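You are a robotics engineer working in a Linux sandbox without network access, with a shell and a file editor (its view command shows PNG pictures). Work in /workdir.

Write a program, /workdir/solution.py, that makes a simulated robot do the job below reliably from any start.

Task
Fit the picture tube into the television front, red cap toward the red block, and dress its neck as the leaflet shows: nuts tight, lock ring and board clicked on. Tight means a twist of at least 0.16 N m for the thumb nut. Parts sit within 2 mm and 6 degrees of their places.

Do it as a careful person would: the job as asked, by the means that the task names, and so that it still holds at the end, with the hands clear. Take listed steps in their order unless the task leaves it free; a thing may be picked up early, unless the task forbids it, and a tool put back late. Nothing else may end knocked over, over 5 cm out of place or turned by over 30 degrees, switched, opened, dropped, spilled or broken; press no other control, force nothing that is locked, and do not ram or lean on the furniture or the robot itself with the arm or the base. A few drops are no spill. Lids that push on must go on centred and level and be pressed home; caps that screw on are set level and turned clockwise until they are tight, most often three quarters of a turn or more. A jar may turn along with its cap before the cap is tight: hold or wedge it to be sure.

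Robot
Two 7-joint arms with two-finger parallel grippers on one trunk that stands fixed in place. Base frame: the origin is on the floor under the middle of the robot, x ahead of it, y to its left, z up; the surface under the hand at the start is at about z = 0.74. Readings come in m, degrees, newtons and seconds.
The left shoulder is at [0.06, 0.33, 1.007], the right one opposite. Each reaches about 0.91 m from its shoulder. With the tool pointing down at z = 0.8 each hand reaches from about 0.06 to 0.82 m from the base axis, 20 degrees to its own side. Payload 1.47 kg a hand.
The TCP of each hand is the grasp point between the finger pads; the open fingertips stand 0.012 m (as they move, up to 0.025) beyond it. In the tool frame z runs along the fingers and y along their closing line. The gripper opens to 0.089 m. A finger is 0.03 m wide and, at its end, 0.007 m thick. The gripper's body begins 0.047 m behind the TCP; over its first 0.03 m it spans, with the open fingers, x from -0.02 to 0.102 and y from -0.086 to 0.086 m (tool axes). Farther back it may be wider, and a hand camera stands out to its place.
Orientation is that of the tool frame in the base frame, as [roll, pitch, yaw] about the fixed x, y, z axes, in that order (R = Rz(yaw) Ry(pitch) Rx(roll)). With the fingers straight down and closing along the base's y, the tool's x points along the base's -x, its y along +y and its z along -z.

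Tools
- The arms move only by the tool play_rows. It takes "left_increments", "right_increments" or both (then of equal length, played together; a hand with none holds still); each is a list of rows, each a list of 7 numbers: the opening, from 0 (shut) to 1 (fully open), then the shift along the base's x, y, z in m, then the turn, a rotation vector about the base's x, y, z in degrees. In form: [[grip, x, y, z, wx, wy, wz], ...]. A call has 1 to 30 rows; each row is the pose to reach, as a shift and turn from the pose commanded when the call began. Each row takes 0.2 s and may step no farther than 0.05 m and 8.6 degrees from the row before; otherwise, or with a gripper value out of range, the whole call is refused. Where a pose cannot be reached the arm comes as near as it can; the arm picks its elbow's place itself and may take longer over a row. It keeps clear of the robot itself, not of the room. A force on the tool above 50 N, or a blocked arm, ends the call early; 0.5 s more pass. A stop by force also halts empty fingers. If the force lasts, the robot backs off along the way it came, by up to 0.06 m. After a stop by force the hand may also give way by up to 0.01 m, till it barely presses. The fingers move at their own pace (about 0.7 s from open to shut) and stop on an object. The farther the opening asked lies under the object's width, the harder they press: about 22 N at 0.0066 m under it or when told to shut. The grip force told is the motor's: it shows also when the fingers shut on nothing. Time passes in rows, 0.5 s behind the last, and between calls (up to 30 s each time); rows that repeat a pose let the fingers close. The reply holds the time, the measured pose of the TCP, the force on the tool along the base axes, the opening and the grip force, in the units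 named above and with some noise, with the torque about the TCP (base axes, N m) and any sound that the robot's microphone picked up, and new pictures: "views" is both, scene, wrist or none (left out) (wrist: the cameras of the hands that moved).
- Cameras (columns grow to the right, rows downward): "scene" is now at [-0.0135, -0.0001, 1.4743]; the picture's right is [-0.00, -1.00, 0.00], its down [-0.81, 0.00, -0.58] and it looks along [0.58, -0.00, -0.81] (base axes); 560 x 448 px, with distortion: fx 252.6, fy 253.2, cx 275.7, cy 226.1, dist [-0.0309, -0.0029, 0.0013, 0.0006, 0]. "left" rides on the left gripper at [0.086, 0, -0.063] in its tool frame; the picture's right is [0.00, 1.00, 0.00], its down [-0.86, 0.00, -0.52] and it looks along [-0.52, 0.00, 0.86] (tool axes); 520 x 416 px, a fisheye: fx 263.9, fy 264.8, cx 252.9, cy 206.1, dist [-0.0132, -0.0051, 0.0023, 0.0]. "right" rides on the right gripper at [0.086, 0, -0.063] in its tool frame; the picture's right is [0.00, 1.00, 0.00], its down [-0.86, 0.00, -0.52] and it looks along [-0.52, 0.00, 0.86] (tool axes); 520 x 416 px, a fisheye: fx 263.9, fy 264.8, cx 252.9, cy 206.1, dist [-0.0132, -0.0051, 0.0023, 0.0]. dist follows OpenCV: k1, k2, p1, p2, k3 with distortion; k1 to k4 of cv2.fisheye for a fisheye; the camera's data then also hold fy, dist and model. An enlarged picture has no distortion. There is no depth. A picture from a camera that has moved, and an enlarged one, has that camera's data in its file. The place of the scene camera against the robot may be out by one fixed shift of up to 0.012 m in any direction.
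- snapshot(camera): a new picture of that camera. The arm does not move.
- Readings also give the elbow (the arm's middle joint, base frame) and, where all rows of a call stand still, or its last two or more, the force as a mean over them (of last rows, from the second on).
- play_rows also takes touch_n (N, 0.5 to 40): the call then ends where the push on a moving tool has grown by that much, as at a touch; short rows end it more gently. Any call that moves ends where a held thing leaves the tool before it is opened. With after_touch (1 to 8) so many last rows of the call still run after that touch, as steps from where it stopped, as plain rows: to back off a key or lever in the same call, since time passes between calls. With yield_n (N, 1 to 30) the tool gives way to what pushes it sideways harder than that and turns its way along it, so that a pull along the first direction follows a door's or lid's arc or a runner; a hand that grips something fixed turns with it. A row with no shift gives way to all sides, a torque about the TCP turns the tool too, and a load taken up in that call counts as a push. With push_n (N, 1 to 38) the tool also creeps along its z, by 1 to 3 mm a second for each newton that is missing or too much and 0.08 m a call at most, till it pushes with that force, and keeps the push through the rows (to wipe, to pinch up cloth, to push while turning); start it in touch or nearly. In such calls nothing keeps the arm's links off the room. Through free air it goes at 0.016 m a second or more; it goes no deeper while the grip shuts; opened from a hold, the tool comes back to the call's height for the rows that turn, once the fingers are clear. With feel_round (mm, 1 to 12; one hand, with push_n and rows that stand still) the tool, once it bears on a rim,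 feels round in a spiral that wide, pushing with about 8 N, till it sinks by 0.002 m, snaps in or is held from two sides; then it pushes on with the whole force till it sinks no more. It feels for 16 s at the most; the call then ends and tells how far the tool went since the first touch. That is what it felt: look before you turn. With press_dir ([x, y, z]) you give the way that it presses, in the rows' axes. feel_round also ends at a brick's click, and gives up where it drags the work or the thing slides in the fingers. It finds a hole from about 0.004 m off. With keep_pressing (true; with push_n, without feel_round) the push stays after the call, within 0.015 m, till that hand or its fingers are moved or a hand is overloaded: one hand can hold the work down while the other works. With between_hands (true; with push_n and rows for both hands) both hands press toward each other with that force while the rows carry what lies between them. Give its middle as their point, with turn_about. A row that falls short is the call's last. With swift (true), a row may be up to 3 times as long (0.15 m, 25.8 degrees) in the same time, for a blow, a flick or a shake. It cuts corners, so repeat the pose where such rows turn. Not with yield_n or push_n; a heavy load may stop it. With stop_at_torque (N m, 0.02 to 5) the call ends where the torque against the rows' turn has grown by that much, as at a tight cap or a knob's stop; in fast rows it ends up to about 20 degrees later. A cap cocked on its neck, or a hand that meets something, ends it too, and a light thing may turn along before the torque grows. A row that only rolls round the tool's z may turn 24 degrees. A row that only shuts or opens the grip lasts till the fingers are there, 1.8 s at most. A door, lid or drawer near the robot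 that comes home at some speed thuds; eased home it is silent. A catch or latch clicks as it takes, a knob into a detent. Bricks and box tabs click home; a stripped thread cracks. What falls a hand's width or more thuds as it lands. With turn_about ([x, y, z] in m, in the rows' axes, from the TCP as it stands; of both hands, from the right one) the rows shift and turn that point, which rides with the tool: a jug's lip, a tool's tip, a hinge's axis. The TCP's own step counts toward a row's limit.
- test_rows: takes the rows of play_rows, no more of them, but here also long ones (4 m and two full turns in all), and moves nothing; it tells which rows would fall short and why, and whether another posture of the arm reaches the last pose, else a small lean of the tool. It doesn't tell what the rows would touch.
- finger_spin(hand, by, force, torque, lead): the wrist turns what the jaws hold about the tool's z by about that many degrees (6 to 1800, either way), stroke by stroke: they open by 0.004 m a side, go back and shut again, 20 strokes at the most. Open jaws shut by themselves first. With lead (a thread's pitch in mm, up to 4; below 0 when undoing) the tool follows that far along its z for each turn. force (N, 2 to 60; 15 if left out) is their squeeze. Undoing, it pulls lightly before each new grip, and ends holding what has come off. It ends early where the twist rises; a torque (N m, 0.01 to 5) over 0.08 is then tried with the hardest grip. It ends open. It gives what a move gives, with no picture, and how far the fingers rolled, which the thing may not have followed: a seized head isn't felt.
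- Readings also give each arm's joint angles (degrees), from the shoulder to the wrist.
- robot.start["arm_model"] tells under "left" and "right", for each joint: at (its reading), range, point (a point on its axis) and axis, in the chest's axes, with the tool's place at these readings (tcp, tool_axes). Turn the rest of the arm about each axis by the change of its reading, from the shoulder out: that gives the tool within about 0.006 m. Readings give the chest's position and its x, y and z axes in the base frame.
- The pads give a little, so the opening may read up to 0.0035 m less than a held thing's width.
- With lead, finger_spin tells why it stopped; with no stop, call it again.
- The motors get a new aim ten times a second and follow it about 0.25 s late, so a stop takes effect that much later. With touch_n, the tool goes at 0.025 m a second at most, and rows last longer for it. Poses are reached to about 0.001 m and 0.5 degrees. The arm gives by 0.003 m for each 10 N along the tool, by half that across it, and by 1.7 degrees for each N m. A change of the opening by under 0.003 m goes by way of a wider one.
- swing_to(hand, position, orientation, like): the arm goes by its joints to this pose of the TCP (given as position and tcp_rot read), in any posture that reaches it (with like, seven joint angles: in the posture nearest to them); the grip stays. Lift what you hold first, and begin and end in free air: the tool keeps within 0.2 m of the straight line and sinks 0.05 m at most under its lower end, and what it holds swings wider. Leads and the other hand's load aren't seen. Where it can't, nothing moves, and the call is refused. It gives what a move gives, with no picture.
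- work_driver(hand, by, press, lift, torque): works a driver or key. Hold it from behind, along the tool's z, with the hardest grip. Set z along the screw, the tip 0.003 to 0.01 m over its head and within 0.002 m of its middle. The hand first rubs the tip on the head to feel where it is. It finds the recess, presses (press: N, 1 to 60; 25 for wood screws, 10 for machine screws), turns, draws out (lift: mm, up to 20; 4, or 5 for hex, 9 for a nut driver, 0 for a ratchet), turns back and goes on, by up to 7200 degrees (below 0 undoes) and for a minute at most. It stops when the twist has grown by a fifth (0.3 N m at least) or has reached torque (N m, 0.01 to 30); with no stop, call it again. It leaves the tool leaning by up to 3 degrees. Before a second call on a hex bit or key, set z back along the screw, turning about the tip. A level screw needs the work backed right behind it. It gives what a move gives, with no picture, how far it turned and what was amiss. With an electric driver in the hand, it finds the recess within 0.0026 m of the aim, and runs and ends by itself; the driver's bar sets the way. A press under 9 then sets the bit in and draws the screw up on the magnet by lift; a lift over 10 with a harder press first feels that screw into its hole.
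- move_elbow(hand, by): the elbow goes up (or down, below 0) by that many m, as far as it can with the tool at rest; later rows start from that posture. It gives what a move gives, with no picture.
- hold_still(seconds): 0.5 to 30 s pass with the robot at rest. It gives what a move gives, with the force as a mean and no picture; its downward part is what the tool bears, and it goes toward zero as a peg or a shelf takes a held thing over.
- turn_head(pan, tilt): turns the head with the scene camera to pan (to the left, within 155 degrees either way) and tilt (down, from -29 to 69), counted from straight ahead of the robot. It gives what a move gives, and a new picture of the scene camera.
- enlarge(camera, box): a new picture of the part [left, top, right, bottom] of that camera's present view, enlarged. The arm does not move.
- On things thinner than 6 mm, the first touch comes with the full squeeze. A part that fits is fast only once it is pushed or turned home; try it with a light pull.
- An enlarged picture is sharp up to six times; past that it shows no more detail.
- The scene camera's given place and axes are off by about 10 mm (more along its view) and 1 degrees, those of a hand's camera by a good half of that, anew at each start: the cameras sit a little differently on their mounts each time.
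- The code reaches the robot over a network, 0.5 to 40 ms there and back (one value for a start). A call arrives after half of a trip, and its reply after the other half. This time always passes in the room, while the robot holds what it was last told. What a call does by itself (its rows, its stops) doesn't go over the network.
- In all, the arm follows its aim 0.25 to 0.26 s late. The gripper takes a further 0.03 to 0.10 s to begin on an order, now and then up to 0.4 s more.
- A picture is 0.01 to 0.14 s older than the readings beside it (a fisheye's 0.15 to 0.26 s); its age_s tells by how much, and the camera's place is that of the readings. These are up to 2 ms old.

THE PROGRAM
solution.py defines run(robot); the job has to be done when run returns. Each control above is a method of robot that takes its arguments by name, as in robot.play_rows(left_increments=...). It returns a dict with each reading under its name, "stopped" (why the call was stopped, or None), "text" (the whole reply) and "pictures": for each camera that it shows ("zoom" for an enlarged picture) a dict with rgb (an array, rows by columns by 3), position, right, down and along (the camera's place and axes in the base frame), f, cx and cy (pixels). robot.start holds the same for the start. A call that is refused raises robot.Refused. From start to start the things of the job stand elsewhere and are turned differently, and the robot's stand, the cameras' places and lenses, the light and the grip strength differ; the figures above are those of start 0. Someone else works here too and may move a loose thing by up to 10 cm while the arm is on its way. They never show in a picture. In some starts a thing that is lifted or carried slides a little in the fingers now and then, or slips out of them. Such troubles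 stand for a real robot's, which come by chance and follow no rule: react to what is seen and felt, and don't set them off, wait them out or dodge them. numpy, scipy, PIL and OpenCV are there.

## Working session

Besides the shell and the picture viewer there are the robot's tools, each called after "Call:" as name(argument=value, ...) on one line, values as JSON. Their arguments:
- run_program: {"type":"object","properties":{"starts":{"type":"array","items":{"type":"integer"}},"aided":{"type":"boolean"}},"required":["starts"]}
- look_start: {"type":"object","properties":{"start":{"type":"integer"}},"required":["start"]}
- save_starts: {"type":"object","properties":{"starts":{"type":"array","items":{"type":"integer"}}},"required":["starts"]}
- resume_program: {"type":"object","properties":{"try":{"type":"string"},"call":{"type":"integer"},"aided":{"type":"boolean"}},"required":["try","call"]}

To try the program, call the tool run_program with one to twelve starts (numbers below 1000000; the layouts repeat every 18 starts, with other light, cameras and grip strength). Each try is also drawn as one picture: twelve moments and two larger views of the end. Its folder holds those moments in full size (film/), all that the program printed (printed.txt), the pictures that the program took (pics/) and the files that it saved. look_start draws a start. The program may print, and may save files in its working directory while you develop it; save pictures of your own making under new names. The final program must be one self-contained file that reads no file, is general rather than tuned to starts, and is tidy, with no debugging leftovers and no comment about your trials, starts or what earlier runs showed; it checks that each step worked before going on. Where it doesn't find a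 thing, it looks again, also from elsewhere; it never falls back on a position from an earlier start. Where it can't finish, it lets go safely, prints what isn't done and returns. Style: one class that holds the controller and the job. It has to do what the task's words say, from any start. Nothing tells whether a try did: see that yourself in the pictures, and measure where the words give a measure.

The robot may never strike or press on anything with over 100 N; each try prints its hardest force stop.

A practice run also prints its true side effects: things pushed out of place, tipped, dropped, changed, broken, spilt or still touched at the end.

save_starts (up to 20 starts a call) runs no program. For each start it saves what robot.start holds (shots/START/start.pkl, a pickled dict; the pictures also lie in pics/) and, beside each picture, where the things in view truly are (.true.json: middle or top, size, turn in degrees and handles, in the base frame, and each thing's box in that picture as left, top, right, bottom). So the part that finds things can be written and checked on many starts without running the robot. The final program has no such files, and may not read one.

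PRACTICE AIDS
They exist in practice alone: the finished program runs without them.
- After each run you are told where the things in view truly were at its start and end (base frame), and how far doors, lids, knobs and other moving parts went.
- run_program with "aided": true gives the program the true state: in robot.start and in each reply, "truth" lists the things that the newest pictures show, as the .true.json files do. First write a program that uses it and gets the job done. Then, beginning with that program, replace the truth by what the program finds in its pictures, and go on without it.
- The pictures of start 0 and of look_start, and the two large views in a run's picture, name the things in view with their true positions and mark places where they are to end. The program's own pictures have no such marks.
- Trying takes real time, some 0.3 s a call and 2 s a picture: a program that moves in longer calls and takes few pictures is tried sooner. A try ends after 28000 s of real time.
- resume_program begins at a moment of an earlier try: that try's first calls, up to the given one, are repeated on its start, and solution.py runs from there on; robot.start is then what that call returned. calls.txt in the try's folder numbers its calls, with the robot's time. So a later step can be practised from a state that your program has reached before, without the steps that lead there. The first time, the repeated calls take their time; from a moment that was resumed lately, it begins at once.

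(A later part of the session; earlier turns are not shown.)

View /workdir/pics/m.png

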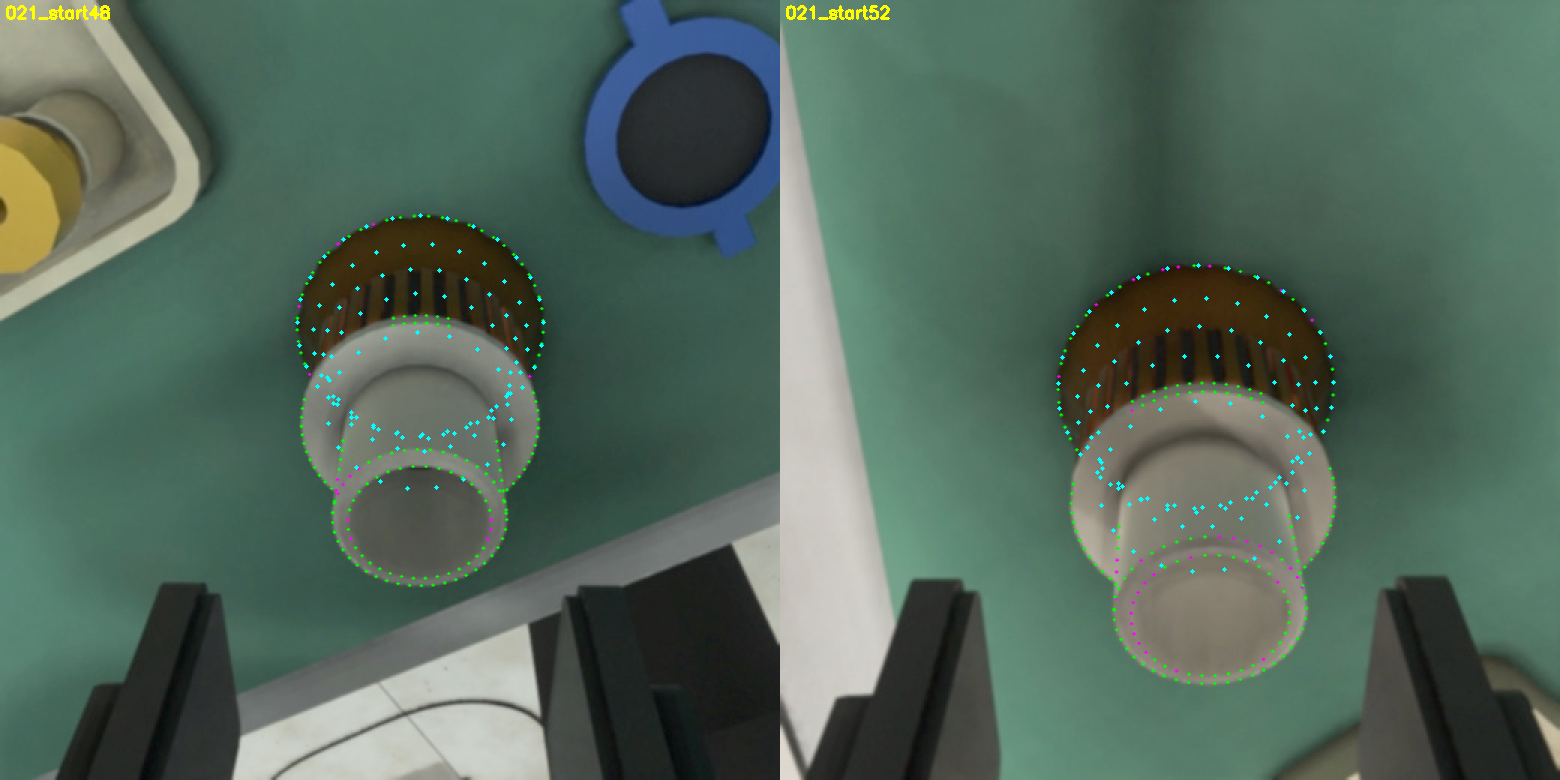

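```bash
cd /workdir && ls && wc -l src/* && cat src/10_head.py src/20_parts.py
```

```text
__pycache__
build.sh
cal1.py
cal2.py
cal3.py
coil_truth.pkl
corr3_left.npy
corr3_right.npy
devlib.py
e.py
ed.py
l10.pkl
lg.sh
m015.py
meas.py
meas2.py
meas3.py
montage.py
off.py
off2.py
pick.py
pics
runs
shots
solution.py
src
src_018b
src_020
start0
t1.py
t10.py
t11.py
t12.py
t13.py
t14.py
t15.py
t16.py
t17.py
t18.py
t19.py
t2.py
t3.py
t4.py
t5.py
t6.py
t7.py
t8.py
t9.py
tune.py
tune2.py
tune3.py
view.py
vis.py
x1.py
x2.py
x3.py
  175 src/10_head.py
  104 src/20_parts.py
  285 src/30_see.py
  194 src/40_move.py
  412 src/50_job.py
   55 src/90_dev.py
 1225 total
"""Assembles the television: tube, thumb nuts, coil, yoke, rings, lock ring and board.

Poses are 4x4 matrices in the base frame, in metres. Shapes are given in millimetres, in a frame at the
foot of each part: x along the long side of the television, -y toward the red block, z up.
"""
from contextlib import suppress
from functools import cache
from itertools import chain, islice, pairwise, product
from types import SimpleNamespace

import cv2
import numpy as np
from scipy.spatial.transform import Rotation

MM = 0.001
UP = np.array([0.0, 0.0, 1.0])
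FLIP = np.diag([1.0, -1.0, -1.0, 1.0])
CORNERS = ((1, 1), (-1, -1), (-1, 1), (1, -1))
inv = np.linalg.inv
norm = np.linalg.norm


def frame(x=0.0, y=0.0, z=0.0, yaw=0.0, pitch=0.0, roll=0.0):
    pose = np.eye(4)
    pose[:3, :3] = Rotation.from_euler("ZYX", [yaw, pitch, roll], degrees=True).as_matrix()
    pose[:3, 3] = x, y, z
    return pose


def shifted(pose, x=0.0, y=0.0, z=0.0):
    pose = pose.copy()
    pose[:3, 3] += x, y, z
    return pose


def apply(pose, points):
    return (np.reshape(points, (-1, 3)) @ pose[:3, :3].T + pose[:3, 3]).reshape(np.shape(points))


def wrap(angle):
    return (angle + 180.0) % 360.0 - 180.0


def heading(vector):
    return np.degrees(np.arctan2(vector[1], vector[0]))


def tilt(pose):
    return np.degrees(np.arccos(min(1.0, abs(pose[2, 2]))))


def turn_vector(pose):
    return Rotation.from_matrix(pose[:3, :3]).as_rotvec(degrees=True)


def gap(pose, other):
    """How far two poses are apart, in mm and in degrees."""
    return norm(pose[:3, 3] - other[:3, 3]) / MM, norm(turn_vector(pose @ inv(other)))


def between(start, goal, step=40.0, turn=8.0, spin=None):
    """Poses from start to goal, at most step (mm) and turn (degrees) apart, easing in and out.

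    spin is the turn about the vertical, where it is not to go the shortest way.
    """
    if spin is None:
        spin = wrap(heading(goal[:, 0]) - heading(start[:, 0]))
    slant = turn_vector(inv(frame(yaw=spin) @ start) @ goal)
    count = int(np.ceil(max(gap(start, goal)[0] / step, (abs(spin) + norm(slant)) / turn, 0.01)))
    shares = np.cumsum([0.5] + [1.0] * (count - 1) + [0.5]) / count
    poses = []
    for share in shares:
        pose = frame(yaw=spin * share) @ start
        pose[:3, :3] = pose[:3, :3] @ Rotation.from_rotvec(slant * share, degrees=True).as_matrix()
        pose[:3, 3] = start[:3, 3] + share * (goal[:3, 3] - start[:3, 3])
        poses.append(pose)
    return poses


def finger_length(opening):
    """How far (mm) the fingertips stand beyond the TCP; they swing on an arc."""
    return np.sqrt(55 ** 2 - (opening / 2 - 9) ** 2) - 30.7


def camera_pose(picture):
    pose = frame(*picture["position"])
    pose[:3, :3] = Rotation.from_matrix(np.transpose([picture[axis] for axis in ("right", "down", "along")])).as_matrix()
    return pose


def unit(vectors):
    return vectors / np.maximum(norm(vectors, axis=-1, keepdims=True), 1e-12)


def line(start, end, top, bottom=None, radius=0.0, step=4.0):
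    """Samples of a straight edge that has the material on its left.

    A row holds a point, the tangent, the depth of the wall under the point, and the radius of a round rod.
    """
    start, end = np.array(start, float), np.array(end, float)
    count = max(1, round(norm(end - start) / step))
    rows = np.zeros((count, 8))
    rows[:, :2] = start + (end - start) * ((np.arange(count) + 0.5) / count)[:, None]
    rows[:, 2:] = top, *unit(end - start), 0.0, 0.0 if bottom is None else top - bottom, radius
    return rows


def arc(radius, top, bottom=None, centre=(0, 0), span=(0, 360), step=3.0):
    """Samples of a round edge; a span that runs backward makes it the edge of a hole."""
    count = max(6, round(radius * np.radians(abs(span[1] - span[0])) / step))
    angles = np.radians(span[0] + (span[1] - span[0]) * (np.arange(count) + 0.5) / count)
    way = np.sign(span[1] - span[0])
    rows = np.zeros((count, 8))
    rows[:, :2] = centre + radius * np.c_[np.cos(angles), np.sin(angles)]
    rows[:, 3:5] = way * np.c_[-np.sin(angles), np.cos(angles)]
    rows[:, 2], rows[:, 6] = top, 0.0 if bottom is None else top - bottom
    return rows


def hole(radius, top, bottom=None, centre=(0, 0), step=3.0):
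    return arc(radius, top, bottom, centre, (360, 0), step)


def sides(half_x, half_y, corner, top, bottom=None, inward=False, step=4.0):
    """The four straight sides of a rectangle, without its corners."""
    x, y = half_x - corner, half_y - corner
    ends = [((-x, -half_y), (x, -half_y)), ((half_x, -y), (half_x, y)),
            ((x, half_y), (-x, half_y)), ((-half_x, y), (-half_x, -y))]
    return np.vstack([line(*(pair[::-1] if inward else pair), top, bottom, step=step) for pair in ends])


def shank(radius, bottom, top):
    """The two outlines of an upright cylinder."""
    return np.array([[0, 0, z, 0, 0, 1, 0, side * radius] for z in np.arange(bottom, top, 3.0) for side in (1, -1)])


def mirrored(rows):
    """A quarter of a shape, repeated in all four quadrants."""
    return np.vstack([rows * [x, y, 1, y, x, 1, 1, 1] for x, y in CORNERS])


def path(corners, top, bottom=None, radius=0.0, step=4.0):
    return np.vstack([line(a, b, top, bottom, radius, step) for a, b in zip(corners, corners[1:])])


def spots(top, *places):
    return np.array([[x, y, top, 1, 0, 0, 0, 0] for x, y in places], float)


def project(view, points):
    local = apply(inv(view.pose), points)
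    return view.centre + view.focal * local[..., :2] / np.maximum(local[..., 2:], MM)


def sample(image, pixels):
    pixels = pixels.astype(np.float32)
    return cv2.remap(image, pixels[..., 0], pixels[..., 1], cv2.INTER_LINEAR, borderMode=cv2.BORDER_REPLICATE)


def nudged(pose, change):
    """The pose after a shift (mm) and a turn (degrees) about its own origin, both along the base axes."""
    pose = shifted(pose, *change[:3] * MM)
    pose[:3, :3] = Rotation.from_rotvec(change[3:6], degrees=True).as_matrix() @ pose[:3, :3]
    return pose


def solve(errors, axes, rounds=5):
    """Robust least squares: the change that makes the errors small, made up of axes of the size to be expected."""
    amount = np.zeros(len(axes))
    for _ in range(rounds):
        error = errors(amount @ axes)
        slopes = np.array([errors(amount @ axes + 1e-3 * axis) - error for axis in axes]) / 1e-3
        weighted = slopes / (1 + error ** 2)
        amount -= np.linalg.solve(weighted @ slopes.T + np.eye(len(axes)), weighted @ error + amount)
    return amount @ axes


def part(name, edges, paint, symmetry, solids=(), **handling):
    """A kind of part.

    edges, paint (coloured patches) and solids (radius and top of what hides edges) tell how it looks;
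    symmetry is the turn that maps its outline on itself, 0 if it is round. Of the handling, width is where
    the fingers hold it, hold the place of the fingertips, yaws and leans the ways the hand may stand, fits
    the turn between equally good seats, entry the height over the front from which it is lowered, press
    the force that seats it, rest the height at which it waits over the mat, drop how far over its seat it is
    let go, play how far aside it may come down, and standoff the room under the fingers when it is looked at.
    """
    edges = np.vstack(edges)
    radius = norm(edges[:, :2], axis=1).max()
    usual = dict(yaws=range(0, 360, 30), leans=(0, -8, 8), fits=symmetry or 30, entry=NECK_TOP, press=4.0,
                 rest=0.0, drop=0.0, play=0.0, standoff=25.0, snaps=False, bright=False,
                 reaches=(max(1.5, radius / 35), 1.5, 1.0, 0.6, 0.4))
    return SimpleNamespace(name=name, edges=edges, paint=paint, symmetry=symmetry, solids=solids, radius=radius,
                           height=max([edges[:, 2].max()] + [top for _, top in solids]), **usual | handling)


def magnet(colour):
    tab = np.vstack([line((27.3, 0), (27.3, 3.2), 3, 0, step=1.6), line((27, 3.5), (21, 3.5), 3, 0, step=1.6)])
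    return part(f"{colour} ring",
                [mirrored(tab), mirrored(arc(20.45, 3, 0, span=(13, 90), step=2)), hole(14.6, 3, 0, step=2)],
                [(colour, arc(17.5, 3)), (colour, spots(3, (24, 0), (-24, 0)))], 180,
                width=40.9, hold=(0, 0, -2.5), yaws=(0, 180), rest=8.0, drop=5.5)


def on_neck(kind, height):
    """A kind of part as it looks at that height on the neck, which hides some of it."""
    if kind.entry < NECK_TOP or kind is BOARD:
        return kind
    neck = [(11, NECK_TOP - 10 - height)] + [(14, SLEEVE_TOP - height)] * (kind.rest > 0)
    return SimpleNamespace(**vars(kind) | {"solids": [*kind.solids, *neck]})


NECK_TOP = 189.0
STUDS = [(82.0 * x, 66.0 * y) for x, y in CORNERS]
RIM_EDGES = [sides(105, 87.5, 16, 14.2, 0), sides(101, 83.5, 12, 14.2, 3.2, inward=True)]
WINDOW = sides(56, 43, 14, 3.1, 0, inward=True)
BLOCK = ("red", line((-26, -73), (26, -73), 14))
WIRE = [(10, -47.9), (19, -47.9), (42.1, -46), (58.2, -33.2), (60.5, -14), (60.5, 0)]
DODECAGON = [(11.5 * np.cos(a), 11.5 * np.sin(a)) for a in np.radians(np.arange(15, 376, 30))]
TRACES = np.vstack([line(a, b, 14, step=1.5) for a, b in [
    ((5, -19.8), (-20, -19.8)), ((8.5, -25.3), (17.5, -16)), ((17.7, -15), (17.7, -2)), ((20.3, -14), (20.3, 1)),
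    ((6, 20), (6, 14)), ((9.9, 14), (9.9, 20)), ((11, 20), (11, 14)), ((15, 14), (15, 20)), ((-16.6, 8), (-16.6, 0))]])

RIM = part("television front", RIM_EDGES, [BLOCK, ("pale", sides(103, 85.5, 16, 14))], 360,
           solids=[(13, NECK_TOP), (30, 70), (52, 36)], bright=True)
FRONT = part("television front",
             [*RIM_EDGES, WINDOW] + [arc(7.9, 24.2, centre=stud) for stud in STUDS],
             [BLOCK, ("pale", sides(80, 55, 10, 3, step=10))], 360)
SILHOUETTE = part("television front", [RIM_EDGES[0], WINDOW], [], 360,
                  reaches=(16, 12, 8, 5, 3))
TUBE = part("picture tube",
            [mirrored(np.vstack([hole(4.05, 22.8, 20.6, STUDS[0], 2), arc(9.4, 22.8, 20.6, STUDS[0], (-60, 140), 2),
                                 line((66.3, 43), (78.3, 52.7), 22.8, 20.6), line((72.3, 68.5), (56.3, 55.6), 22.8, 20.6),
                                 line((64, 0), (64, 16), 30.3), line((24, 51.55), (0, 51.55), 30.3),
                                 line((54.9, 16), (54.9, 0), 30.3), line((0, 42.4), (24, 42.4), 30.3)])),
             shank(11.15, 100, 172)],
            [("red", spots(52, (0, -37), (4, -37), (-4, -37))), ("dark", sides(46, 34, 16, 36, step=8))], 360,
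            solids=[(6, 185), (11, 178), (22, 90), (36, 60)],
            width=22.4, hold=(0, 0, 133), leans=(0,), entry=24.0, press=8.0)
NUT = part("thumb nut", [path(DODECAGON, 20, 9, step=1.2), hole(3.4, 20, step=1)], [("yellow", arc(7.3, 20))], 30,
           width=22.4, hold=(0, 0, 8), leans=(0,), entry=35.0, press=2.5)
COIL = part("coil",
            [mirrored(path(way, 3.5, radius=-3.12)) for way in (WIRE, WIRE[::-1])]
            + [sides(8.9, 5.9, 1.5, 17.3, step=2) + [0, 50.4, 0, 0, 0, 0, 0, 0]],
            [("dark", mirrored(path(WIRE, 3.5))), ("pale", spots(17.3, (0, 50), (5, 50), (-5, 50)))], 360,
            width=18.2, hold=(0, 58, 8.5), yaws=(90, 270), leans=(0, 7, -8, 9, 11, -16, 16, -24, 24),
            entry=NECK_TOP + 1, play=26.0, standoff=140.0)
YOKE = part("yoke", [arc(14.15, 67.1, step=2), hole(11.6, 68, step=2), arc(22.45, 40, 37, step=2),
                     shank(14.25, 44, 66), arc(28.2, 0.3)],
            [("copper", arc(26, 7)), ("pale", arc(18.5, 40))], 0, solids=[(13.8, 67), (22, 37)],
            width=28.5, hold=(0, 0, 48), leans=(0, -8, -14), press=7.0)
MAGNETS = [magnet(colour) for colour in ("purple", "red", "blue")]
SPACER = part("spacer", [arc(19.48, 3, 0, step=2), hole(14.6, 3, 0, step=2)], [("yellow", arc(17, 3))], 0,
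              width=38.9, hold=(0, 0, -2.5), rest=8.0, drop=4.0)
LOCK = part("lock ring", [arc(18.75, 12.9, 0, step=2), hole(11.6, 12.9, 6, step=2)], [("dark", arc(15.2, 13))], 0,
            width=38.0, hold=(0, 0, 3.5), press=12.0, snaps=True)
BOARD = part("board", [sides(26, 26, 3, 14, 12.4, step=2), sides(12, 12, 2, 27, step=2)],
             [("green", sides(21, 21, 0, 14)), ("pale", sides(8, 8, 0, 27))], 90, solids=[(14, 26)],
             width=26.1, hold=(0, 0, 17), yaws=range(0, 360, 90), fits=360, press=16.0, snaps=True)

# The leaflet: each part with the place of its foot in the front's frame.
STEPS = ([(TUBE, (0, 0, 4))] + [(NUT, (*stud, 32)) for stud in STUDS] + [(COIL, (0, 0, 34)), (YOKE, (0, 0, 78))]
         + [(MAGNETS[layer // 2], (0, 0, 118 + 3 * layer)) for layer in range(6)]
         + [(SPACER, (0, 0, 136)), (LOCK, (0, 0, 140)), (BOARD, (0, 0, 180))])
SLEEVE_TOP = 145.0
FREE_RUN = 2120.0  # degrees that a thumb nut turns with hardly any twist
HOVER = 10.0

HANDS = {"left": 1, "right": -1}
FULL_OPENING = 89.0
TABLE = 0.74
WORKSPACE = ((0.18, 0.9), (-0.66, 0.72))
HUES = {"mat": (-0.55, -0.22), "red": (1.3, -0.05), "blue": (-0.6, 0.75), "purple": (0.55, 0.85),
        "yellow": (0.22, -1.3), "green": (-0.45, -0.95), "grey": (0.03, -0.05), "copper": (0.85, -1.0)}
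# Twist, lean and roll of the hand in degrees, and how far it stands aside in mm.
CALIBRATION_VIEWS = ((0, -22, 0, 0), (-100, 0, 0, 45), (0, 0, 20, 0), (100, 0, 0, -45), (20, 0, -20, 0))
# The ways a pose may change in a fit: each row is a shift (mm) and a turn (degrees) of the size to be expected.
FREE = np.diag([20, 20, 10, 10, 10, 20.0])
LEVEL = FREE[[0, 1, 5]]
```

```bash
cd /workdir && cat src/30_see.py
```

```text
class TelevisionAssembler:
    """Controls both arms and carries out the leaflet."""

    def __init__(self, robot):
        self.robot = robot
        self.state = robot.start
        self.lens = dict(robot.start["pictures"])
        self.aim = {hand: self.tool(hand) for hand in HANDS}
        self.opening = dict.fromkeys(HANDS, FULL_OPENING)
        self.mount = {hand: inv(self.tool(hand)) @ camera_pose(self.lens[hand]) for hand in HANDS}
        self.stated_mount = dict(self.mount)
        self.shoulder = {hand: np.add(self.state["chest position"], [0.06, 0.33 * side, 0])
                         for hand, side in HANDS.items()}
        self.todo = list(STEPS)
        self.front = frame(z=TABLE)
        self.neck = np.zeros(3)
        self.mat = None
        self.scene_shift = np.zeros(3)
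        self.loose, self.fitted = [], []
        self.load = None
        self.busy = None
        self.clicked = False
        self.searches = 0

    # ---- Measuring parts in pictures

    def enlarge(self, camera, pose, points):
        """A sharp, undistorted picture of the points, by a camera that stands at pose."""
        lens = self.lens[camera]
        local = apply(inv(pose), points)
        off_axis = norm(local[:, :2], axis=1)
        angle = np.arctan2(off_axis, local[:, 2])
        distance = angle if lens.get("model") == "fisheye" else np.tan(np.minimum(angle, 1.3))
        pixels = [lens["cx"], lens["cy"]] + lens["f"] * unit(local[:, :2]) * distance[:, None]
        size = np.array(np.shape(lens["rgb"])[1::-1])
        low, high = np.clip(pixels.min(0) - 4, 0, size), np.clip(pixels.max(0) + 4, 0, size)
        half = np.maximum((high - low) / 2, 44)
        middle = np.clip((low + high) / 2, half, size - half)
        box = [int(edge) for edge in (*(middle - half), *(middle + half))]
        return self.robot.enlarge(camera=camera, box=box)["pictures"]["zoom"]

    def photograph(self, hand, points, margin):
        """The hand camera's view of the points, with a margin (mm) round them."""
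        tool = self.tool(hand)
        points = np.vstack([points + np.array([x, y, 0]) * margin * MM for x, y in CORNERS])
        picture = self.enlarge(hand, tool @ self.mount[hand], points)
        tool[:3, :3] = (camera_pose(picture) @ inv(self.stated_mount[hand]))[:3, :3]
        return SimpleNamespace(rgb=cv2.GaussianBlur(np.float32(picture["rgb"]), (0, 0), 0.8), focal=picture["f"],
                               centre=np.array([picture["cx"], picture["cy"]]), pose=tool @ self.mount[hand],
                               tool=tool, opening=self.width(hand))

    def overview(self):
        """The whole workspace, put together from enlargements of the scene camera as if it looked straight down."""
        for hand in HANDS:
            self.park(hand)
        self.state = self.robot.turn_head(pan=0, tilt=55)
        stated = camera_pose(self.state["pictures"]["scene"])
        (near, far), (right, left) = WORKSPACE
        view = SimpleNamespace(pose=frame(*stated[:3, 3] + self.scene_shift, -90) @ FLIP, focal=760.0,
                               centre=np.zeros(2), tool=None)
        view.centre = -project(view, [far, left, TABLE])
        width, height = np.int32(project(view, [near, right, TABLE]))
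        canvas = np.zeros((height, width, 3), np.uint8)
        to_ray = view.pose[:3, :3] @ inv([[view.focal, 0, view.centre[0]], [0, view.focal, view.centre[1]], [0, 0, 1]])
        for xs in pairwise(np.linspace(near, far, 3)):
            for ys in pairwise(np.linspace(right, left, 4)):
                tile = self.enlarge("scene", stated, np.array([[x, y, TABLE] for x in xs for y in ys]))
                to_pixel = [[tile["f"], 0, tile["cx"]], [0, tile["f"], tile["cy"]], [0, 0, 1]] @ camera_pose(tile)[:3, :3].T
                cv2.warpPerspective(np.array(tile["rgb"], np.uint8), to_pixel @ to_ray, (width, height), canvas,
                                    cv2.INTER_LINEAR | cv2.WARP_INVERSE_MAP, cv2.BORDER_TRANSPARENT)
        view.rgb = np.float32(canvas)
        return view

    @staticmethod
    def hand_boxes(opening):
        """The hand as boxes in the tool frame (mm), two corners each; the fingers come first."""
        half = opening / 2
        finger = [[(-15, half, -30), (15, half + 8, 24)], [(-9, half, -30), (9, half + 15, 12)],
                  [(-16, half, -47), (16, half + 24, -14)], [(-10, 0, -100), (10, half + 42, -47)]]
        body = [[(-24, -42, -125), (24, 42, -47)], [(-56, -16, -125), (0, 16, -80)],
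                [(0, -22, -125), (112, 22, -60)], [(-48, -48, -300), (48, 48, -135)]]
        return np.sort(np.vstack([finger, np.array(finger) * [1, -1, 1], body]), axis=1)

    def visible(self, view, points):
        """Which points lie in the picture and not behind a finger."""
        pixels = project(view, points)
        seen = ((pixels > 4) & (pixels < np.array(view.rgb.shape[1::-1]) - 5)).all(-1)
        if view.tool is not None:
            eye = apply(inv(view.tool), view.pose[:3, 3]) / MM
            sight = apply(inv(view.tool), points) / MM - eye + 1e-9
            for low, high in self.hand_boxes(view.opening - 0.6)[:9]:
                ends = np.stack([(low - eye) / sight, (high - eye) / sight])
                enters, leaves = ends.min(0).max(-1), ends.max(0).min(-1)
                seen &= (enters > leaves) | (enters > 1) | (leaves < 0)
        return seen

    def contour(self, view, kind, pose, reach):
        """The points (m, in the part's frame) where a part shows a clear edge, their tangents, and which are on top."""
        eye = apply(inv(pose), view.pose[:3, 3]) / MM
        points, tangents, drop, rod = np.split(kind.edges, [3, 6, 7], axis=1)
        points = points + rod * unit(np.cross(tangents, eye - points))
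        facing = (np.cross(tangents, UP) * unit(eye - points)).sum(1)
        wall = facing * drop[:, 0] * view.focal / norm(eye - points, axis=1)
        wide = wall > (0.7 if kind is SILHOUETTE else 1.5 * reach + 1)
        top = (wide & (kind is not SILHOUETTE)) | (wall < 0.7)
        points = np.vstack([points[top], (points - drop * UP)[wide]])
        tangents = np.vstack([tangents[top], tangents[wide]])
        seen = self.visible(view, apply(pose, points * MM))
        sight = eye - points
        for radius, height in kind.solids:
            way = sight[:, :2] * ((height - points[:, 2]) / sight[:, 2])[:, None]
            along = np.clip(-(points[:, :2] * way).sum(1) / ((way ** 2).sum(1) + 1e-9), 0, 1)
            seen &= (norm(points[:, :2] + along[:, None] * way, axis=1) > radius) | (points[:, 2] > height - 0.5)
        return points[seen] * MM, tangents[seen], np.arange(len(points))[seen] < top.sum()

    def match(self, view, kind, pose, reach):
        """Pairs the contour with the edges that the picture shows within reach (pixels) of it."""
        points, tangents, on_top = self.contour(view, kind, pose, reach)
        if len(points) < 10:
            return None
        pixels = project(view, apply(pose, points))
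        along = unit(project(view, apply(pose, points + 1e-4 * tangents)) - pixels)
        normals = along[:, ::-1] * [1, -1]
        steps = np.arange(-reach - 1, reach + 1.01, 0.5)
        across = pixels[:, None] + steps[:, None] * normals[:, None]
        profile = np.mean([sample(view.rgb, across + side * along[:, None]) for side in (-2, 0, 2)], axis=0)
        slope = norm(profile[:, 2:] - profile[:, :-2], axis=2)
        peaks = (slope[:, 1:-1] > slope[:, :-2]) & (slope[:, 1:-1] >= slope[:, 2:])
        if kind.bright:
            peaks[on_top] &= (profile[on_top, 3:-1] - profile[on_top, 1:-3]).sum(2) > 0
        ranked = peaks * slope[:, 1:-1] * np.exp(-0.5 * (steps[2:-2] / reach) ** 2)
        best, rows = ranked.argmax(1), np.arange(len(points))
        before, peak, after = (slope[rows, best + k] for k in range(3))
        offset = steps[best + 2] + np.clip((before - after) / np.minimum(before - 2 * peak + after, -1e-6), -1, 1) / 4
        contrast = ranked.max(1) / (profile.mean((1, 2)) + 25)
        return SimpleNamespace(points=points, pixels=pixels + offset[:, None] * normals, normals=normals,
                               offset=offset, weight=np.clip((contrast - 0.03) / 0.1, 0, 1))

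    @staticmethod
    def misfit(view, pose, pairs):
        return pairs.weight * ((project(view, apply(pose, pairs.points)) - pairs.pixels) * pairs.normals).sum(1)

    def fit(self, view, kind, pose, freedom, widen=1.0):
        """Draws a pose onto the edges in the picture. Returns it, and the share of the contour that agrees."""
        freedom = freedom * [1, 1, 1, 1, 1, kind.symmetry > 0]
        pixel = norm(pose[:3, 3] - view.pose[:3, 3]) / view.focal / MM
        for reach in np.clip(np.array(kind.reaches) / pixel, 2, 10 if kind.paint else 40) * np.linspace(widen, 1, 5):
            pairs = self.match(view, kind, pose, reach)
            if pairs is None:
                return pose, 0.0
            pose = nudged(pose, solve(lambda change: self.misfit(view, nudged(pose, change), pairs) * 3 / reach, freedom))
        agreeing = np.abs(self.misfit(view, pose, pairs)) < pairs.weight * max(1.0, 0.25 / pixel)
        return pose, np.mean(agreeing & (pairs.weight > 0.2))

    def refine(self, view, kind, pose, freedom, tries):
        """The best of many fits, each begun a little off the best so far: parallel edges mislead a single one."""
        best = self.fit(view, kind, pose, freedom)
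        size = np.repeat([2.0, min(5.0, 120 / kind.radius)], 3) * [1, 1, 1, 1, 1, kind.symmetry > 0]
        for index, jolt in enumerate(np.random.default_rng(0).normal(size=(tries, len(freedom)))):
            if best[1] > 0.92:
                break
            start = nudged(best[0] if index % 3 else pose, jolt @ unit(freedom) * size)
            widen = 2.5 if kind is COIL and index % 2 else 1.0
            best = max(best, self.fit(view, kind, start, freedom, widen), key=lambda fit: fit[1])
        return self.fit(view, kind, best[0], freedom)

    @staticmethod
    def colours(rgb, middle_grey):
        """Where a picture has each of the colours that parts are told by."""
        tone = np.log(rgb + 10)
        red, blue = tone[..., 0] - tone[..., 1], tone[..., 2] - tone[..., 1]
        nearest = np.argmin([(red - hue[0]) ** 2 + (blue - hue[1]) ** 2 for hue in HUES.values()], axis=0)
        masks = {name: nearest == index for index, name in enumerate(HUES)}
        bright = rgb.max(-1) / middle_grey
        return masks | {"dark": (bright < 0.7) & (masks["grey"] | masks["mat"]), "pale": (bright > 0.6) & masks["grey"]}

    def scan(self, view, kind, pose, reach, turn, cell):
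        """Scores every place within reach (mm) and turn (degrees) of a pose, by edge directions and colours.

        Returns the best score for each cell of a grid about the pose, and the turn that gave it.
        """
        cells, border = np.int32(np.broadcast_to(reach, 2) / cell), int((kind.radius + 8) / cell) + 3
        steps = [np.arange(-count - border, count + border + 1) * cell for count in cells]
        grid = np.stack(np.meshgrid(*steps, 0.0, indexing="ij"), axis=-1)[:, :, 0]
        blur = 0.4 * cell * MM * view.focal / norm(pose[:3, 3] - view.pose[:3, 3])
        image = cv2.GaussianBlur(view.rgb, (0, 0), max(blur, 0.3))
        middle_grey = np.median(view.rgb[::4, ::4].max(-1)) + 1

        @cache
        def layer(height):
            points = apply(pose, (grid + height * UP) * MM)
            return sample(image, project(view, points)), self.visible(view, points)

        def soften(values, height):
            return cv2.GaussianBlur(np.float32(values * layer(height)[1]), (0, 0), 0.6)

        terms = []
        edges = kind.edges[kind.edges[:, 5] == 0]
        edges = edges[::max(1, len(edges) // 70)]
        edges[:, :3] += edges[:, 7:] * np.cross(edges[:, 3:6], UP)
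        for height in np.unique(edges[:, 2]):
            dx, dy = np.gradient(np.log(layer(height)[0] + 20), axis=(0, 1))
            total = (dx ** 2 + dy ** 2).sum(-1) + 0.012
            maps = [soften(each.sum(-1) / total, height) for each in (dy ** 2 - dx ** 2, -2 * dx * dy)]
            terms.append((edges[edges[:, 2] == height], maps, 1 / len(edges)))
        for index, (name, rows) in enumerate(kind.paint):
            maps = [soften(self.colours(layer(rows[0, 2])[0], middle_grey)[name], rows[0, 2])]
            terms.append((rows, maps, 1 / len(rows) / len(kind.paint)))
            if index == 0:
                around = arc(kind.radius + 8, 0, step=kind.radius / 2)
                terms.append((around, maps, -0.6 / len(around)))

        size = 2 * cells + 1
        best, turns = np.full(size, -1.0, np.float32), np.zeros(size)
        turn = min(turn, kind.symmetry / 2)
        for angle in np.linspace(-turn, turn, 1 + 2 * round(np.radians(turn) * kind.radius / cell / 1.5)):
            score, spin = np.zeros_like(best), frame(yaw=angle)
            for rows, maps, weight in terms:
                corners = np.rint(apply(spin, rows[:, :3])[:, :2] / cell).astype(int) + border
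                doubled = 2 * (np.arctan2(rows[:, 4], rows[:, 3]) + np.radians(angle))
                gains = np.c_[np.cos(doubled), np.sin(doubled)] if len(maps) == 2 else np.ones((len(rows), 1))
                for (i, j), gain in zip(corners, np.float32(weight * gains)):
                    for values, factor in zip(maps, gain):
                        score += factor * values[i:i + size[0], j:j + size[1]]
            turns[score > best] = angle
            best = np.maximum(best, score)
        return best, turns

    def detect(self, view, kind, pose, reach, turn=180, cell=None, count=1):
        """The likeliest places of a kind of part near a pose, best first, each with its score (up to 2)."""
        cell = cell or max(kind.radius / 24, np.max(reach) / 350)
        scores, turns = self.scan(view, kind, pose, reach, turn, cell)
        found = []
        for _ in range(count):
            i, j = np.unravel_index(scores.argmax(), scores.shape)
            x, y = (np.array([i, j]) - np.array(scores.shape) // 2) * cell * MM
            found.append((pose @ frame(x, y, 0, turns[i, j]), float(scores[i, j])))
            cv2.circle(scores, (int(j), int(i)), int(1.5 * kind.radius / cell), -1, -1)
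        return found

    def measure(self, view, kind, guess, expected):
        """The pose of a part near a guess, or None. It keeps its height and slant unless the picture differs.

        Where the part is expected, as in the fingers or in its seat, a poorer view of it will do.
        """
        level = frame(*guess[:3, 3], heading(guess[:, 0]))
        pose, score = self.detect(view, kind, *((guess, 9, 15) if expected else (level, 28, 180)))[0]
        if kind.radius > 40:
            pose, _ = self.detect(view, kind, pose, kind.radius / 12, 5, kind.radius / 80)[0]
        kept, kept_share = self.refine(view, kind, pose, LEVEL, 12)
        if expected:
            unmoved = self.fit(view, kind, guess, LEVEL)
            kept, kept_share = unmoved if unmoved[1] > kept_share - 0.03 else (kept, kept_share)
        free, free_share = self.refine(view, kind, kept, FREE, 90 if kind is COIL else 20)
        differs = abs((inv(kept) @ free)[2, 3]) > 0.8 * MM or tilt(inv(kept) @ free) > 45 / kind.radius
        pose, share = (free, free_share) if differs and free_share > kept_share + 0.03 else (kept, kept_share)
        self.note(view, kind, guess, score, kept, kept_share, free, free_share, pose)
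        return pose if (share > 0.42 if expected else score > 0.7 and share > 0.5) else None

    def look(self, hand, kind, guess, expected=False):
        """Takes a picture with the hand's camera and measures a part in it."""
        view = self.photograph(hand, apply(guess, kind.edges[:, :3] * MM), 9 if expected else 28)
        pose = self.measure(view, kind, guess, expected)
        return pose if expected or pose is None else self.orient(view, kind, pose)

    def orient(self, view, kind, pose):
        """The outlines of board and coil fit in several ways; the printed traces and the clip tell which is right."""
        step, clue = (90, self.traces) if kind is BOARD else (180 if kind is COIL else 360, self.wire_gap)
        return max((pose @ frame(yaw=yaw) for yaw in range(0, 360, step)), key=lambda way: clue(view, way))

    @staticmethod
    def wire_gap(view, pose):
        """How clearly the coil's black wire is broken where a pose has the clip."""
        across = np.array([[(x, y, 3.5) for y in range(41, 56)] for x in range(-10, 11, 2)]) * MM
        return sample(view.rgb, project(view, apply(pose, across))).max(-1).min(1).max()

    @staticmethod
    def traces(view, pose):
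        """How well the board's printed traces agree with a pose."""
        outward = np.cross(TRACES[:, 3:6], UP)
        points = TRACES[:, :3] + np.array([-0.7, 0.5])[:, None, None] * outward
        on, beside = np.log(sample(view.rgb, project(view, apply(pose, points * MM)))[..., 1] + 10)
        return np.clip(on - beside, -0.1, 0.1).mean()
```

```bash
cd /workdir && cat src/40_move.py
```

```text
    # ---- Moving the hands

    def tool(self, hand):
        return frame(*self.state[f"{hand}_position"], *self.state[f"{hand}_tcp_rot"][::-1])

    def width(self, hand):
        return self.state[f"{hand}_grip_width"] / MM

    def play(self, hand, poses, **options):
        """Leads a hand through the poses. Returns why it stopped early, or None."""
        longest = np.array([49, 8.5]) * (3 if options.get("swift") else 1)
        poses = [pose for start, goal in pairwise([self.aim[hand], *poses])
                 for pose in ([goal] if all(gap(start, goal) < longest) else between(start, goal))]
        for first in range(0, len(poses), 30):
            batch, start = poses[first:first + 30], self.aim[hand]
            rows, turned = [], np.zeros(3)
            for pose in batch:
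                turn = turn_vector(pose @ inv(start))
                turned = min(turn, turn - 360 * unit(turn), key=lambda each: norm(each - turned))
                rows.append(np.r_[self.opening[hand] / FULL_OPENING, pose[:3, 3] - start[:3, 3], turned].tolist())
            self.state = self.robot.play_rows(**{f"{hand}_increments": rows}, **options)
            self.clicked |= any(sound in str(self.state.get("heard")) for sound in ("snap", "click"))
            distance, angle = gap(self.tool(hand), batch[-1])
            if self.state["stopped"] or distance > 10 or angle > 4:
                self.aim[hand] = self.tool(hand)
                return self.state["stopped"] or "the arm fell short"
            self.aim[hand] = batch[-1]
        return None

    def move(self, hand, goal, step=10.0, rest=0, **options):
        return self.play(hand, between(self.aim[hand], goal, step, 5.0) + [goal] * rest, **options)

    def set_grip(self, hand, opening):
        self.opening[hand] = min(opening, FULL_OPENING)
        self.play(hand, [self.aim[hand]] * (3 if opening == 0 else 1))

    def descend(self, hand, goals, force):
        """Goes slowly through the goals until the tool is pushed back with that force. Returns whether it was."""
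        self.aim[hand] = self.tool(hand)
        last_stretch = shifted(goals[-1], z=min(0.006, (self.aim[hand][2, 3] - goals[-1][2, 3]) / 2))
        stops = [self.aim[hand], *goals[:-1], last_stretch]
        poses = [pose for start, goal in pairwise(stops) for pose in between(start, goal, 2.5, 2.0)]
        return bool(self.play(hand, poses + between(last_stretch, goals[-1], 1.0) + [goals[-1]], touch_n=force))

    def rise(self, hand, height, step):
        """Lifts the tool to that height: straight up at first, then inward as far as the arm's reach demands."""
        start = self.aim[hand]
        lift = max(0.0, height - start[2, 3])
        middle, top = (self.within_reach(hand, shifted(start, z=share * lift), 5) for share in (0.6, 1.0))
        self.play(hand, between(start, middle, step)[:-1] + between(middle, top, step) + [top] * 2)

    def twist(self, hand, pose):
        """How far the camera's side is turned from facing away from the shoulder; the last joint follows this."""
        return wrap(heading(pose[:, 0]) - heading(pose[:3, 3] - self.shoulder[hand]))

    def spare_reach(self, hand, pose):
        """How much farther out (mm) the arm could hold this pose."""
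        wrist = pose[:3, 3] - 0.247 * pose[:3, 2] - self.shoulder[hand]
        return (np.sqrt(max(0.649 ** 2 - wrist[2] ** 2, 0)) + 0.076 - norm(wrist[:2])) / MM

    def within_reach(self, hand, pose, spare=8.0):
        outward = unit(pose[:2, 3] - self.shoulder[hand][:2])
        return shifted(pose, *outward * min(0, self.spare_reach(hand, pose) - spare) * MM)

    def obstacles(self, without=None):
        """Points on everything that stands on the table."""
        things = [(FRONT, self.front)] + [(thing.kind, thing.pose) for thing in self.loose if thing is not without]
        things += [(kind, self.front @ seat) for kind, seat in self.fitted if kind is TUBE]
        shapes = [np.vstack([kind.edges[::3]] + [arc(radius, z, step=6) for radius, top in kind.solids
                                                 for z in np.arange(top, top / 2, -12)]) for kind, _ in things]
        return np.vstack([apply(pose, shape[:, :3] * MM) for shape, (_, pose) in zip(shapes, things)])

    def room(self, pose, boxes, obstacles):
        """The room (mm) that boxes in the tool frame leave to the obstacles, and to the leaflet behind the mat."""
        local = apply(inv(pose), obstacles[norm(obstacles[:, :2] - pose[:2, 3], axis=1) < 0.22]) / MM
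        outside = np.maximum(boxes[:, :1] - local, local - boxes[:, 1:])
        distance = norm(np.maximum(outside, 0), axis=-1) + np.minimum(outside.max(-1), 0)
        corners = apply(pose, np.stack([boxes[:, pick, range(3)] for pick in product((0, 1), repeat=3)]) * MM)
        height = corners[..., 2] - self.front[2, 3]
        behind = np.maximum(self.mat[:, 0].max() + 0.02 + 0.25 * height - corners[..., 0], height - 0.28)
        return distance.min(initial=100), behind.min() / MM

    def park(self, hand):
        home = frame(0.3, 0.47 * HANDS[hand], TABLE + 0.33) @ FLIP
        if gap(self.aim[hand], home)[0] > 20:
            self.travel(hand, home)

    def travel(self, hand, goal):
        """Goes up, across at a height that clears everything, and down to the goal. Returns why it stopped."""
        start = self.aim[hand]
        wrist = self.state[f"{hand}_joint angles"][6] * HANDS[hand]
        bearing = [heading(pose[:3, 3] - self.shoulder[hand]) for pose in (start, goal)]
        spin = self.twist(hand, goal) - wrist - wrap(self.twist(hand, start) - wrist) + bearing[1] - bearing[0]
        boxes = self.hand_boxes(max(self.opening[hand], self.width(hand)))
        if self.load and self.load.hand == hand:
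            shape = self.load.thing.kind.edges[:, :3]
            points = apply(self.load.pose, np.vstack([shape, shape * [1, 1, 0]]) * MM) / MM
            boxes = np.vstack([boxes, [[points.min(0), points.max(0)]]])
        obstacles = self.obstacles(self.load and self.load.thing)
        lowest = max(start[2, 3], goal[2, 3])
        for height in np.arange(lowest, max(lowest, TABLE + 0.33) + 0.02, 0.02):
            up, over = (self.within_reach(hand, shifted(pose, z=height - pose[2, 3])) for pose in (start, goal))
            across = [self.within_reach(hand, pose) for pose in between(up, over, spin=spin)]
            if self.mat is None or all(min(self.room(pose, boxes, obstacles)) > 16 for pose in across):
                break
        rise = between(start, up, 25.0) if gap(start, up)[0] > 2 else []
        sink = between(over, goal, 25.0) if gap(over, goal)[0] > 2 else []
        return self.play(hand, rise + across + sink + [goal] * 3)

    def go(self, hand, goal):
        """Takes a hand to the goal, with the other one out of its way."""
        for other in HANDS.keys() - {hand}:
            self.park(other)
        self.busy = hand
        return self.travel(hand, goal)

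    # ---- Choosing hand and grip

    @staticmethod
    def grip(kind, yaw, lean):
        """The pose of the tool in the frame of the part that it holds."""
        return frame(*np.array(kind.hold) * MM, yaw, lean) @ frame(z=finger_length(kind.width) * MM) @ FLIP

    @staticmethod
    def fingertips(pose, kind):
        """The height of the lowest corner of the fingertips when they are shut on a part."""
        corners = [(15 * x, (kind.width / 2 + 7) * y, finger_length(kind.width)) for x, y in CORNERS]
        return apply(pose, np.array(corners) * MM)[:, 2].min()

    def strain(self, hand, pose, boxes, obstacles, least_room):
        """How awkward a pose is: infinite if the arm cannot hold it, or with less than least_room (mm)."""
        spare, twist = self.spare_reach(hand, pose), abs(self.twist(hand, pose))
        if spare < 8 or twist > 150:
            return np.inf
        room, behind = self.room(pose, boxes, obstacles)
        if room < least_room:
            return np.inf
        return max(0, 35 - spare) / 15 + (twist / 130) ** 4 + max(0, 14 - room) / 3 + max(0, 10 - behind) / 15

    def best_move(self, thing, start, goals, lift):
        """The easiest way for one hand to take a thing from start to one of the goals, coming from lift (mm) above."""
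        kind, obstacles = thing.kind, self.obstacles(thing)
        boxes = self.hand_boxes(kind.width + 16)
        best = SimpleNamespace(cost=np.inf)
        for lean, hand, yaw in product(kind.leans, HANDS, kind.yaws):
            grip = self.grip(kind, yaw, lean)
            turn = abs(self.twist(hand, start @ grip) - self.twist(hand, self.aim[hand]))
            cost = abs(lean) / 8 + max(0, abs(lean) - 14) + turn / 500 + 0.5 * (hand != self.busy)
            if cost < best.cost:
                cost += self.strain(hand, start @ grip, boxes, obstacles, -np.inf)
            for index, goal in enumerate(goals):
                spare = self.spare_reach(hand, shifted(goal @ grip, z=lift * MM)) + kind.play
                if cost < best.cost and spare > 5:
                    total = (cost + max(0, 20 - spare) / 8 + self.strain(hand, goal @ grip, boxes, obstacles, 0)
                             + abs(self.twist(hand, goal @ grip) - self.twist(hand, start @ grip)) / 500)
                    if total < best.cost:
                        best = SimpleNamespace(cost=total, hand=hand, grip=grip, goal=goal, index=index)
        return best

    def on_mat(self, kind, place):
        """Whether a part would lie flat on the mat there, clear of the television."""
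        inside = cv2.pointPolygonTest(np.float32(self.mat), place.tolist(), True)
        return bool(inside > (0.5 * kind.radius + 10) * MM and norm(place - self.front[:2, 3]) > 0.12)

    def free_spots(self, thing, near):
        """Poses in which a thing could be set down on the mat, nearest first."""
        kind, obstacles = thing.kind, self.obstacles(thing)[:, :2]
        places = np.array(list(product(*(np.arange(low, high, 0.025) for low, high in zip(self.mat.min(0), self.mat.max(0))))))
        for place in sorted(places, key=lambda place: norm(place - near)):
            nearby = obstacles[norm(obstacles - place, axis=1) < (kind.radius + 30) * MM]
            if self.on_mat(kind, place) and (norm(nearby - place, axis=1) > 0.045).all():
                for yaw in range(0, kind.fits, 45):
                    spot = frame(*place, self.front[2, 3], yaw)
                    outline = apply(spot, kind.edges[::4, :3] * MM)[:, None, :2]
                    if norm(outline - nearby, axis=-1).min(initial=1) > 0.015:
                        yield spot

    def plan(self, thing, seats):
        """How to move a thing to one of its seats, or else to a spot from which that can be done; or None."""
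        lift = thing.kind.entry + HOVER - thing.kind.drop - seats[0][2, 3] / MM
        goals = [shifted(self.front @ seat, z=thing.kind.drop * MM) for seat in seats]
        direct, moves = self.best_move(thing, thing.pose, goals, lift), []
        if direct.cost < np.inf:
            direct.seat = seats[direct.index]
            moves.append(direct)
        for spot in islice(self.free_spots(thing, self.front[:2, 3] * [0.7, 0.5]), 600):
            if direct.cost < 12 or len(moves) == 25:
                break
            move = self.best_move(thing, thing.pose, [spot], HOVER)
            if move.cost < np.inf:
                move.cost, move.seat = move.cost + self.best_move(thing, spot, goals, lift).cost, None
                moves += [move] if move.cost < np.inf else []
        return min(moves, key=lambda move: move.cost, default=None)
```

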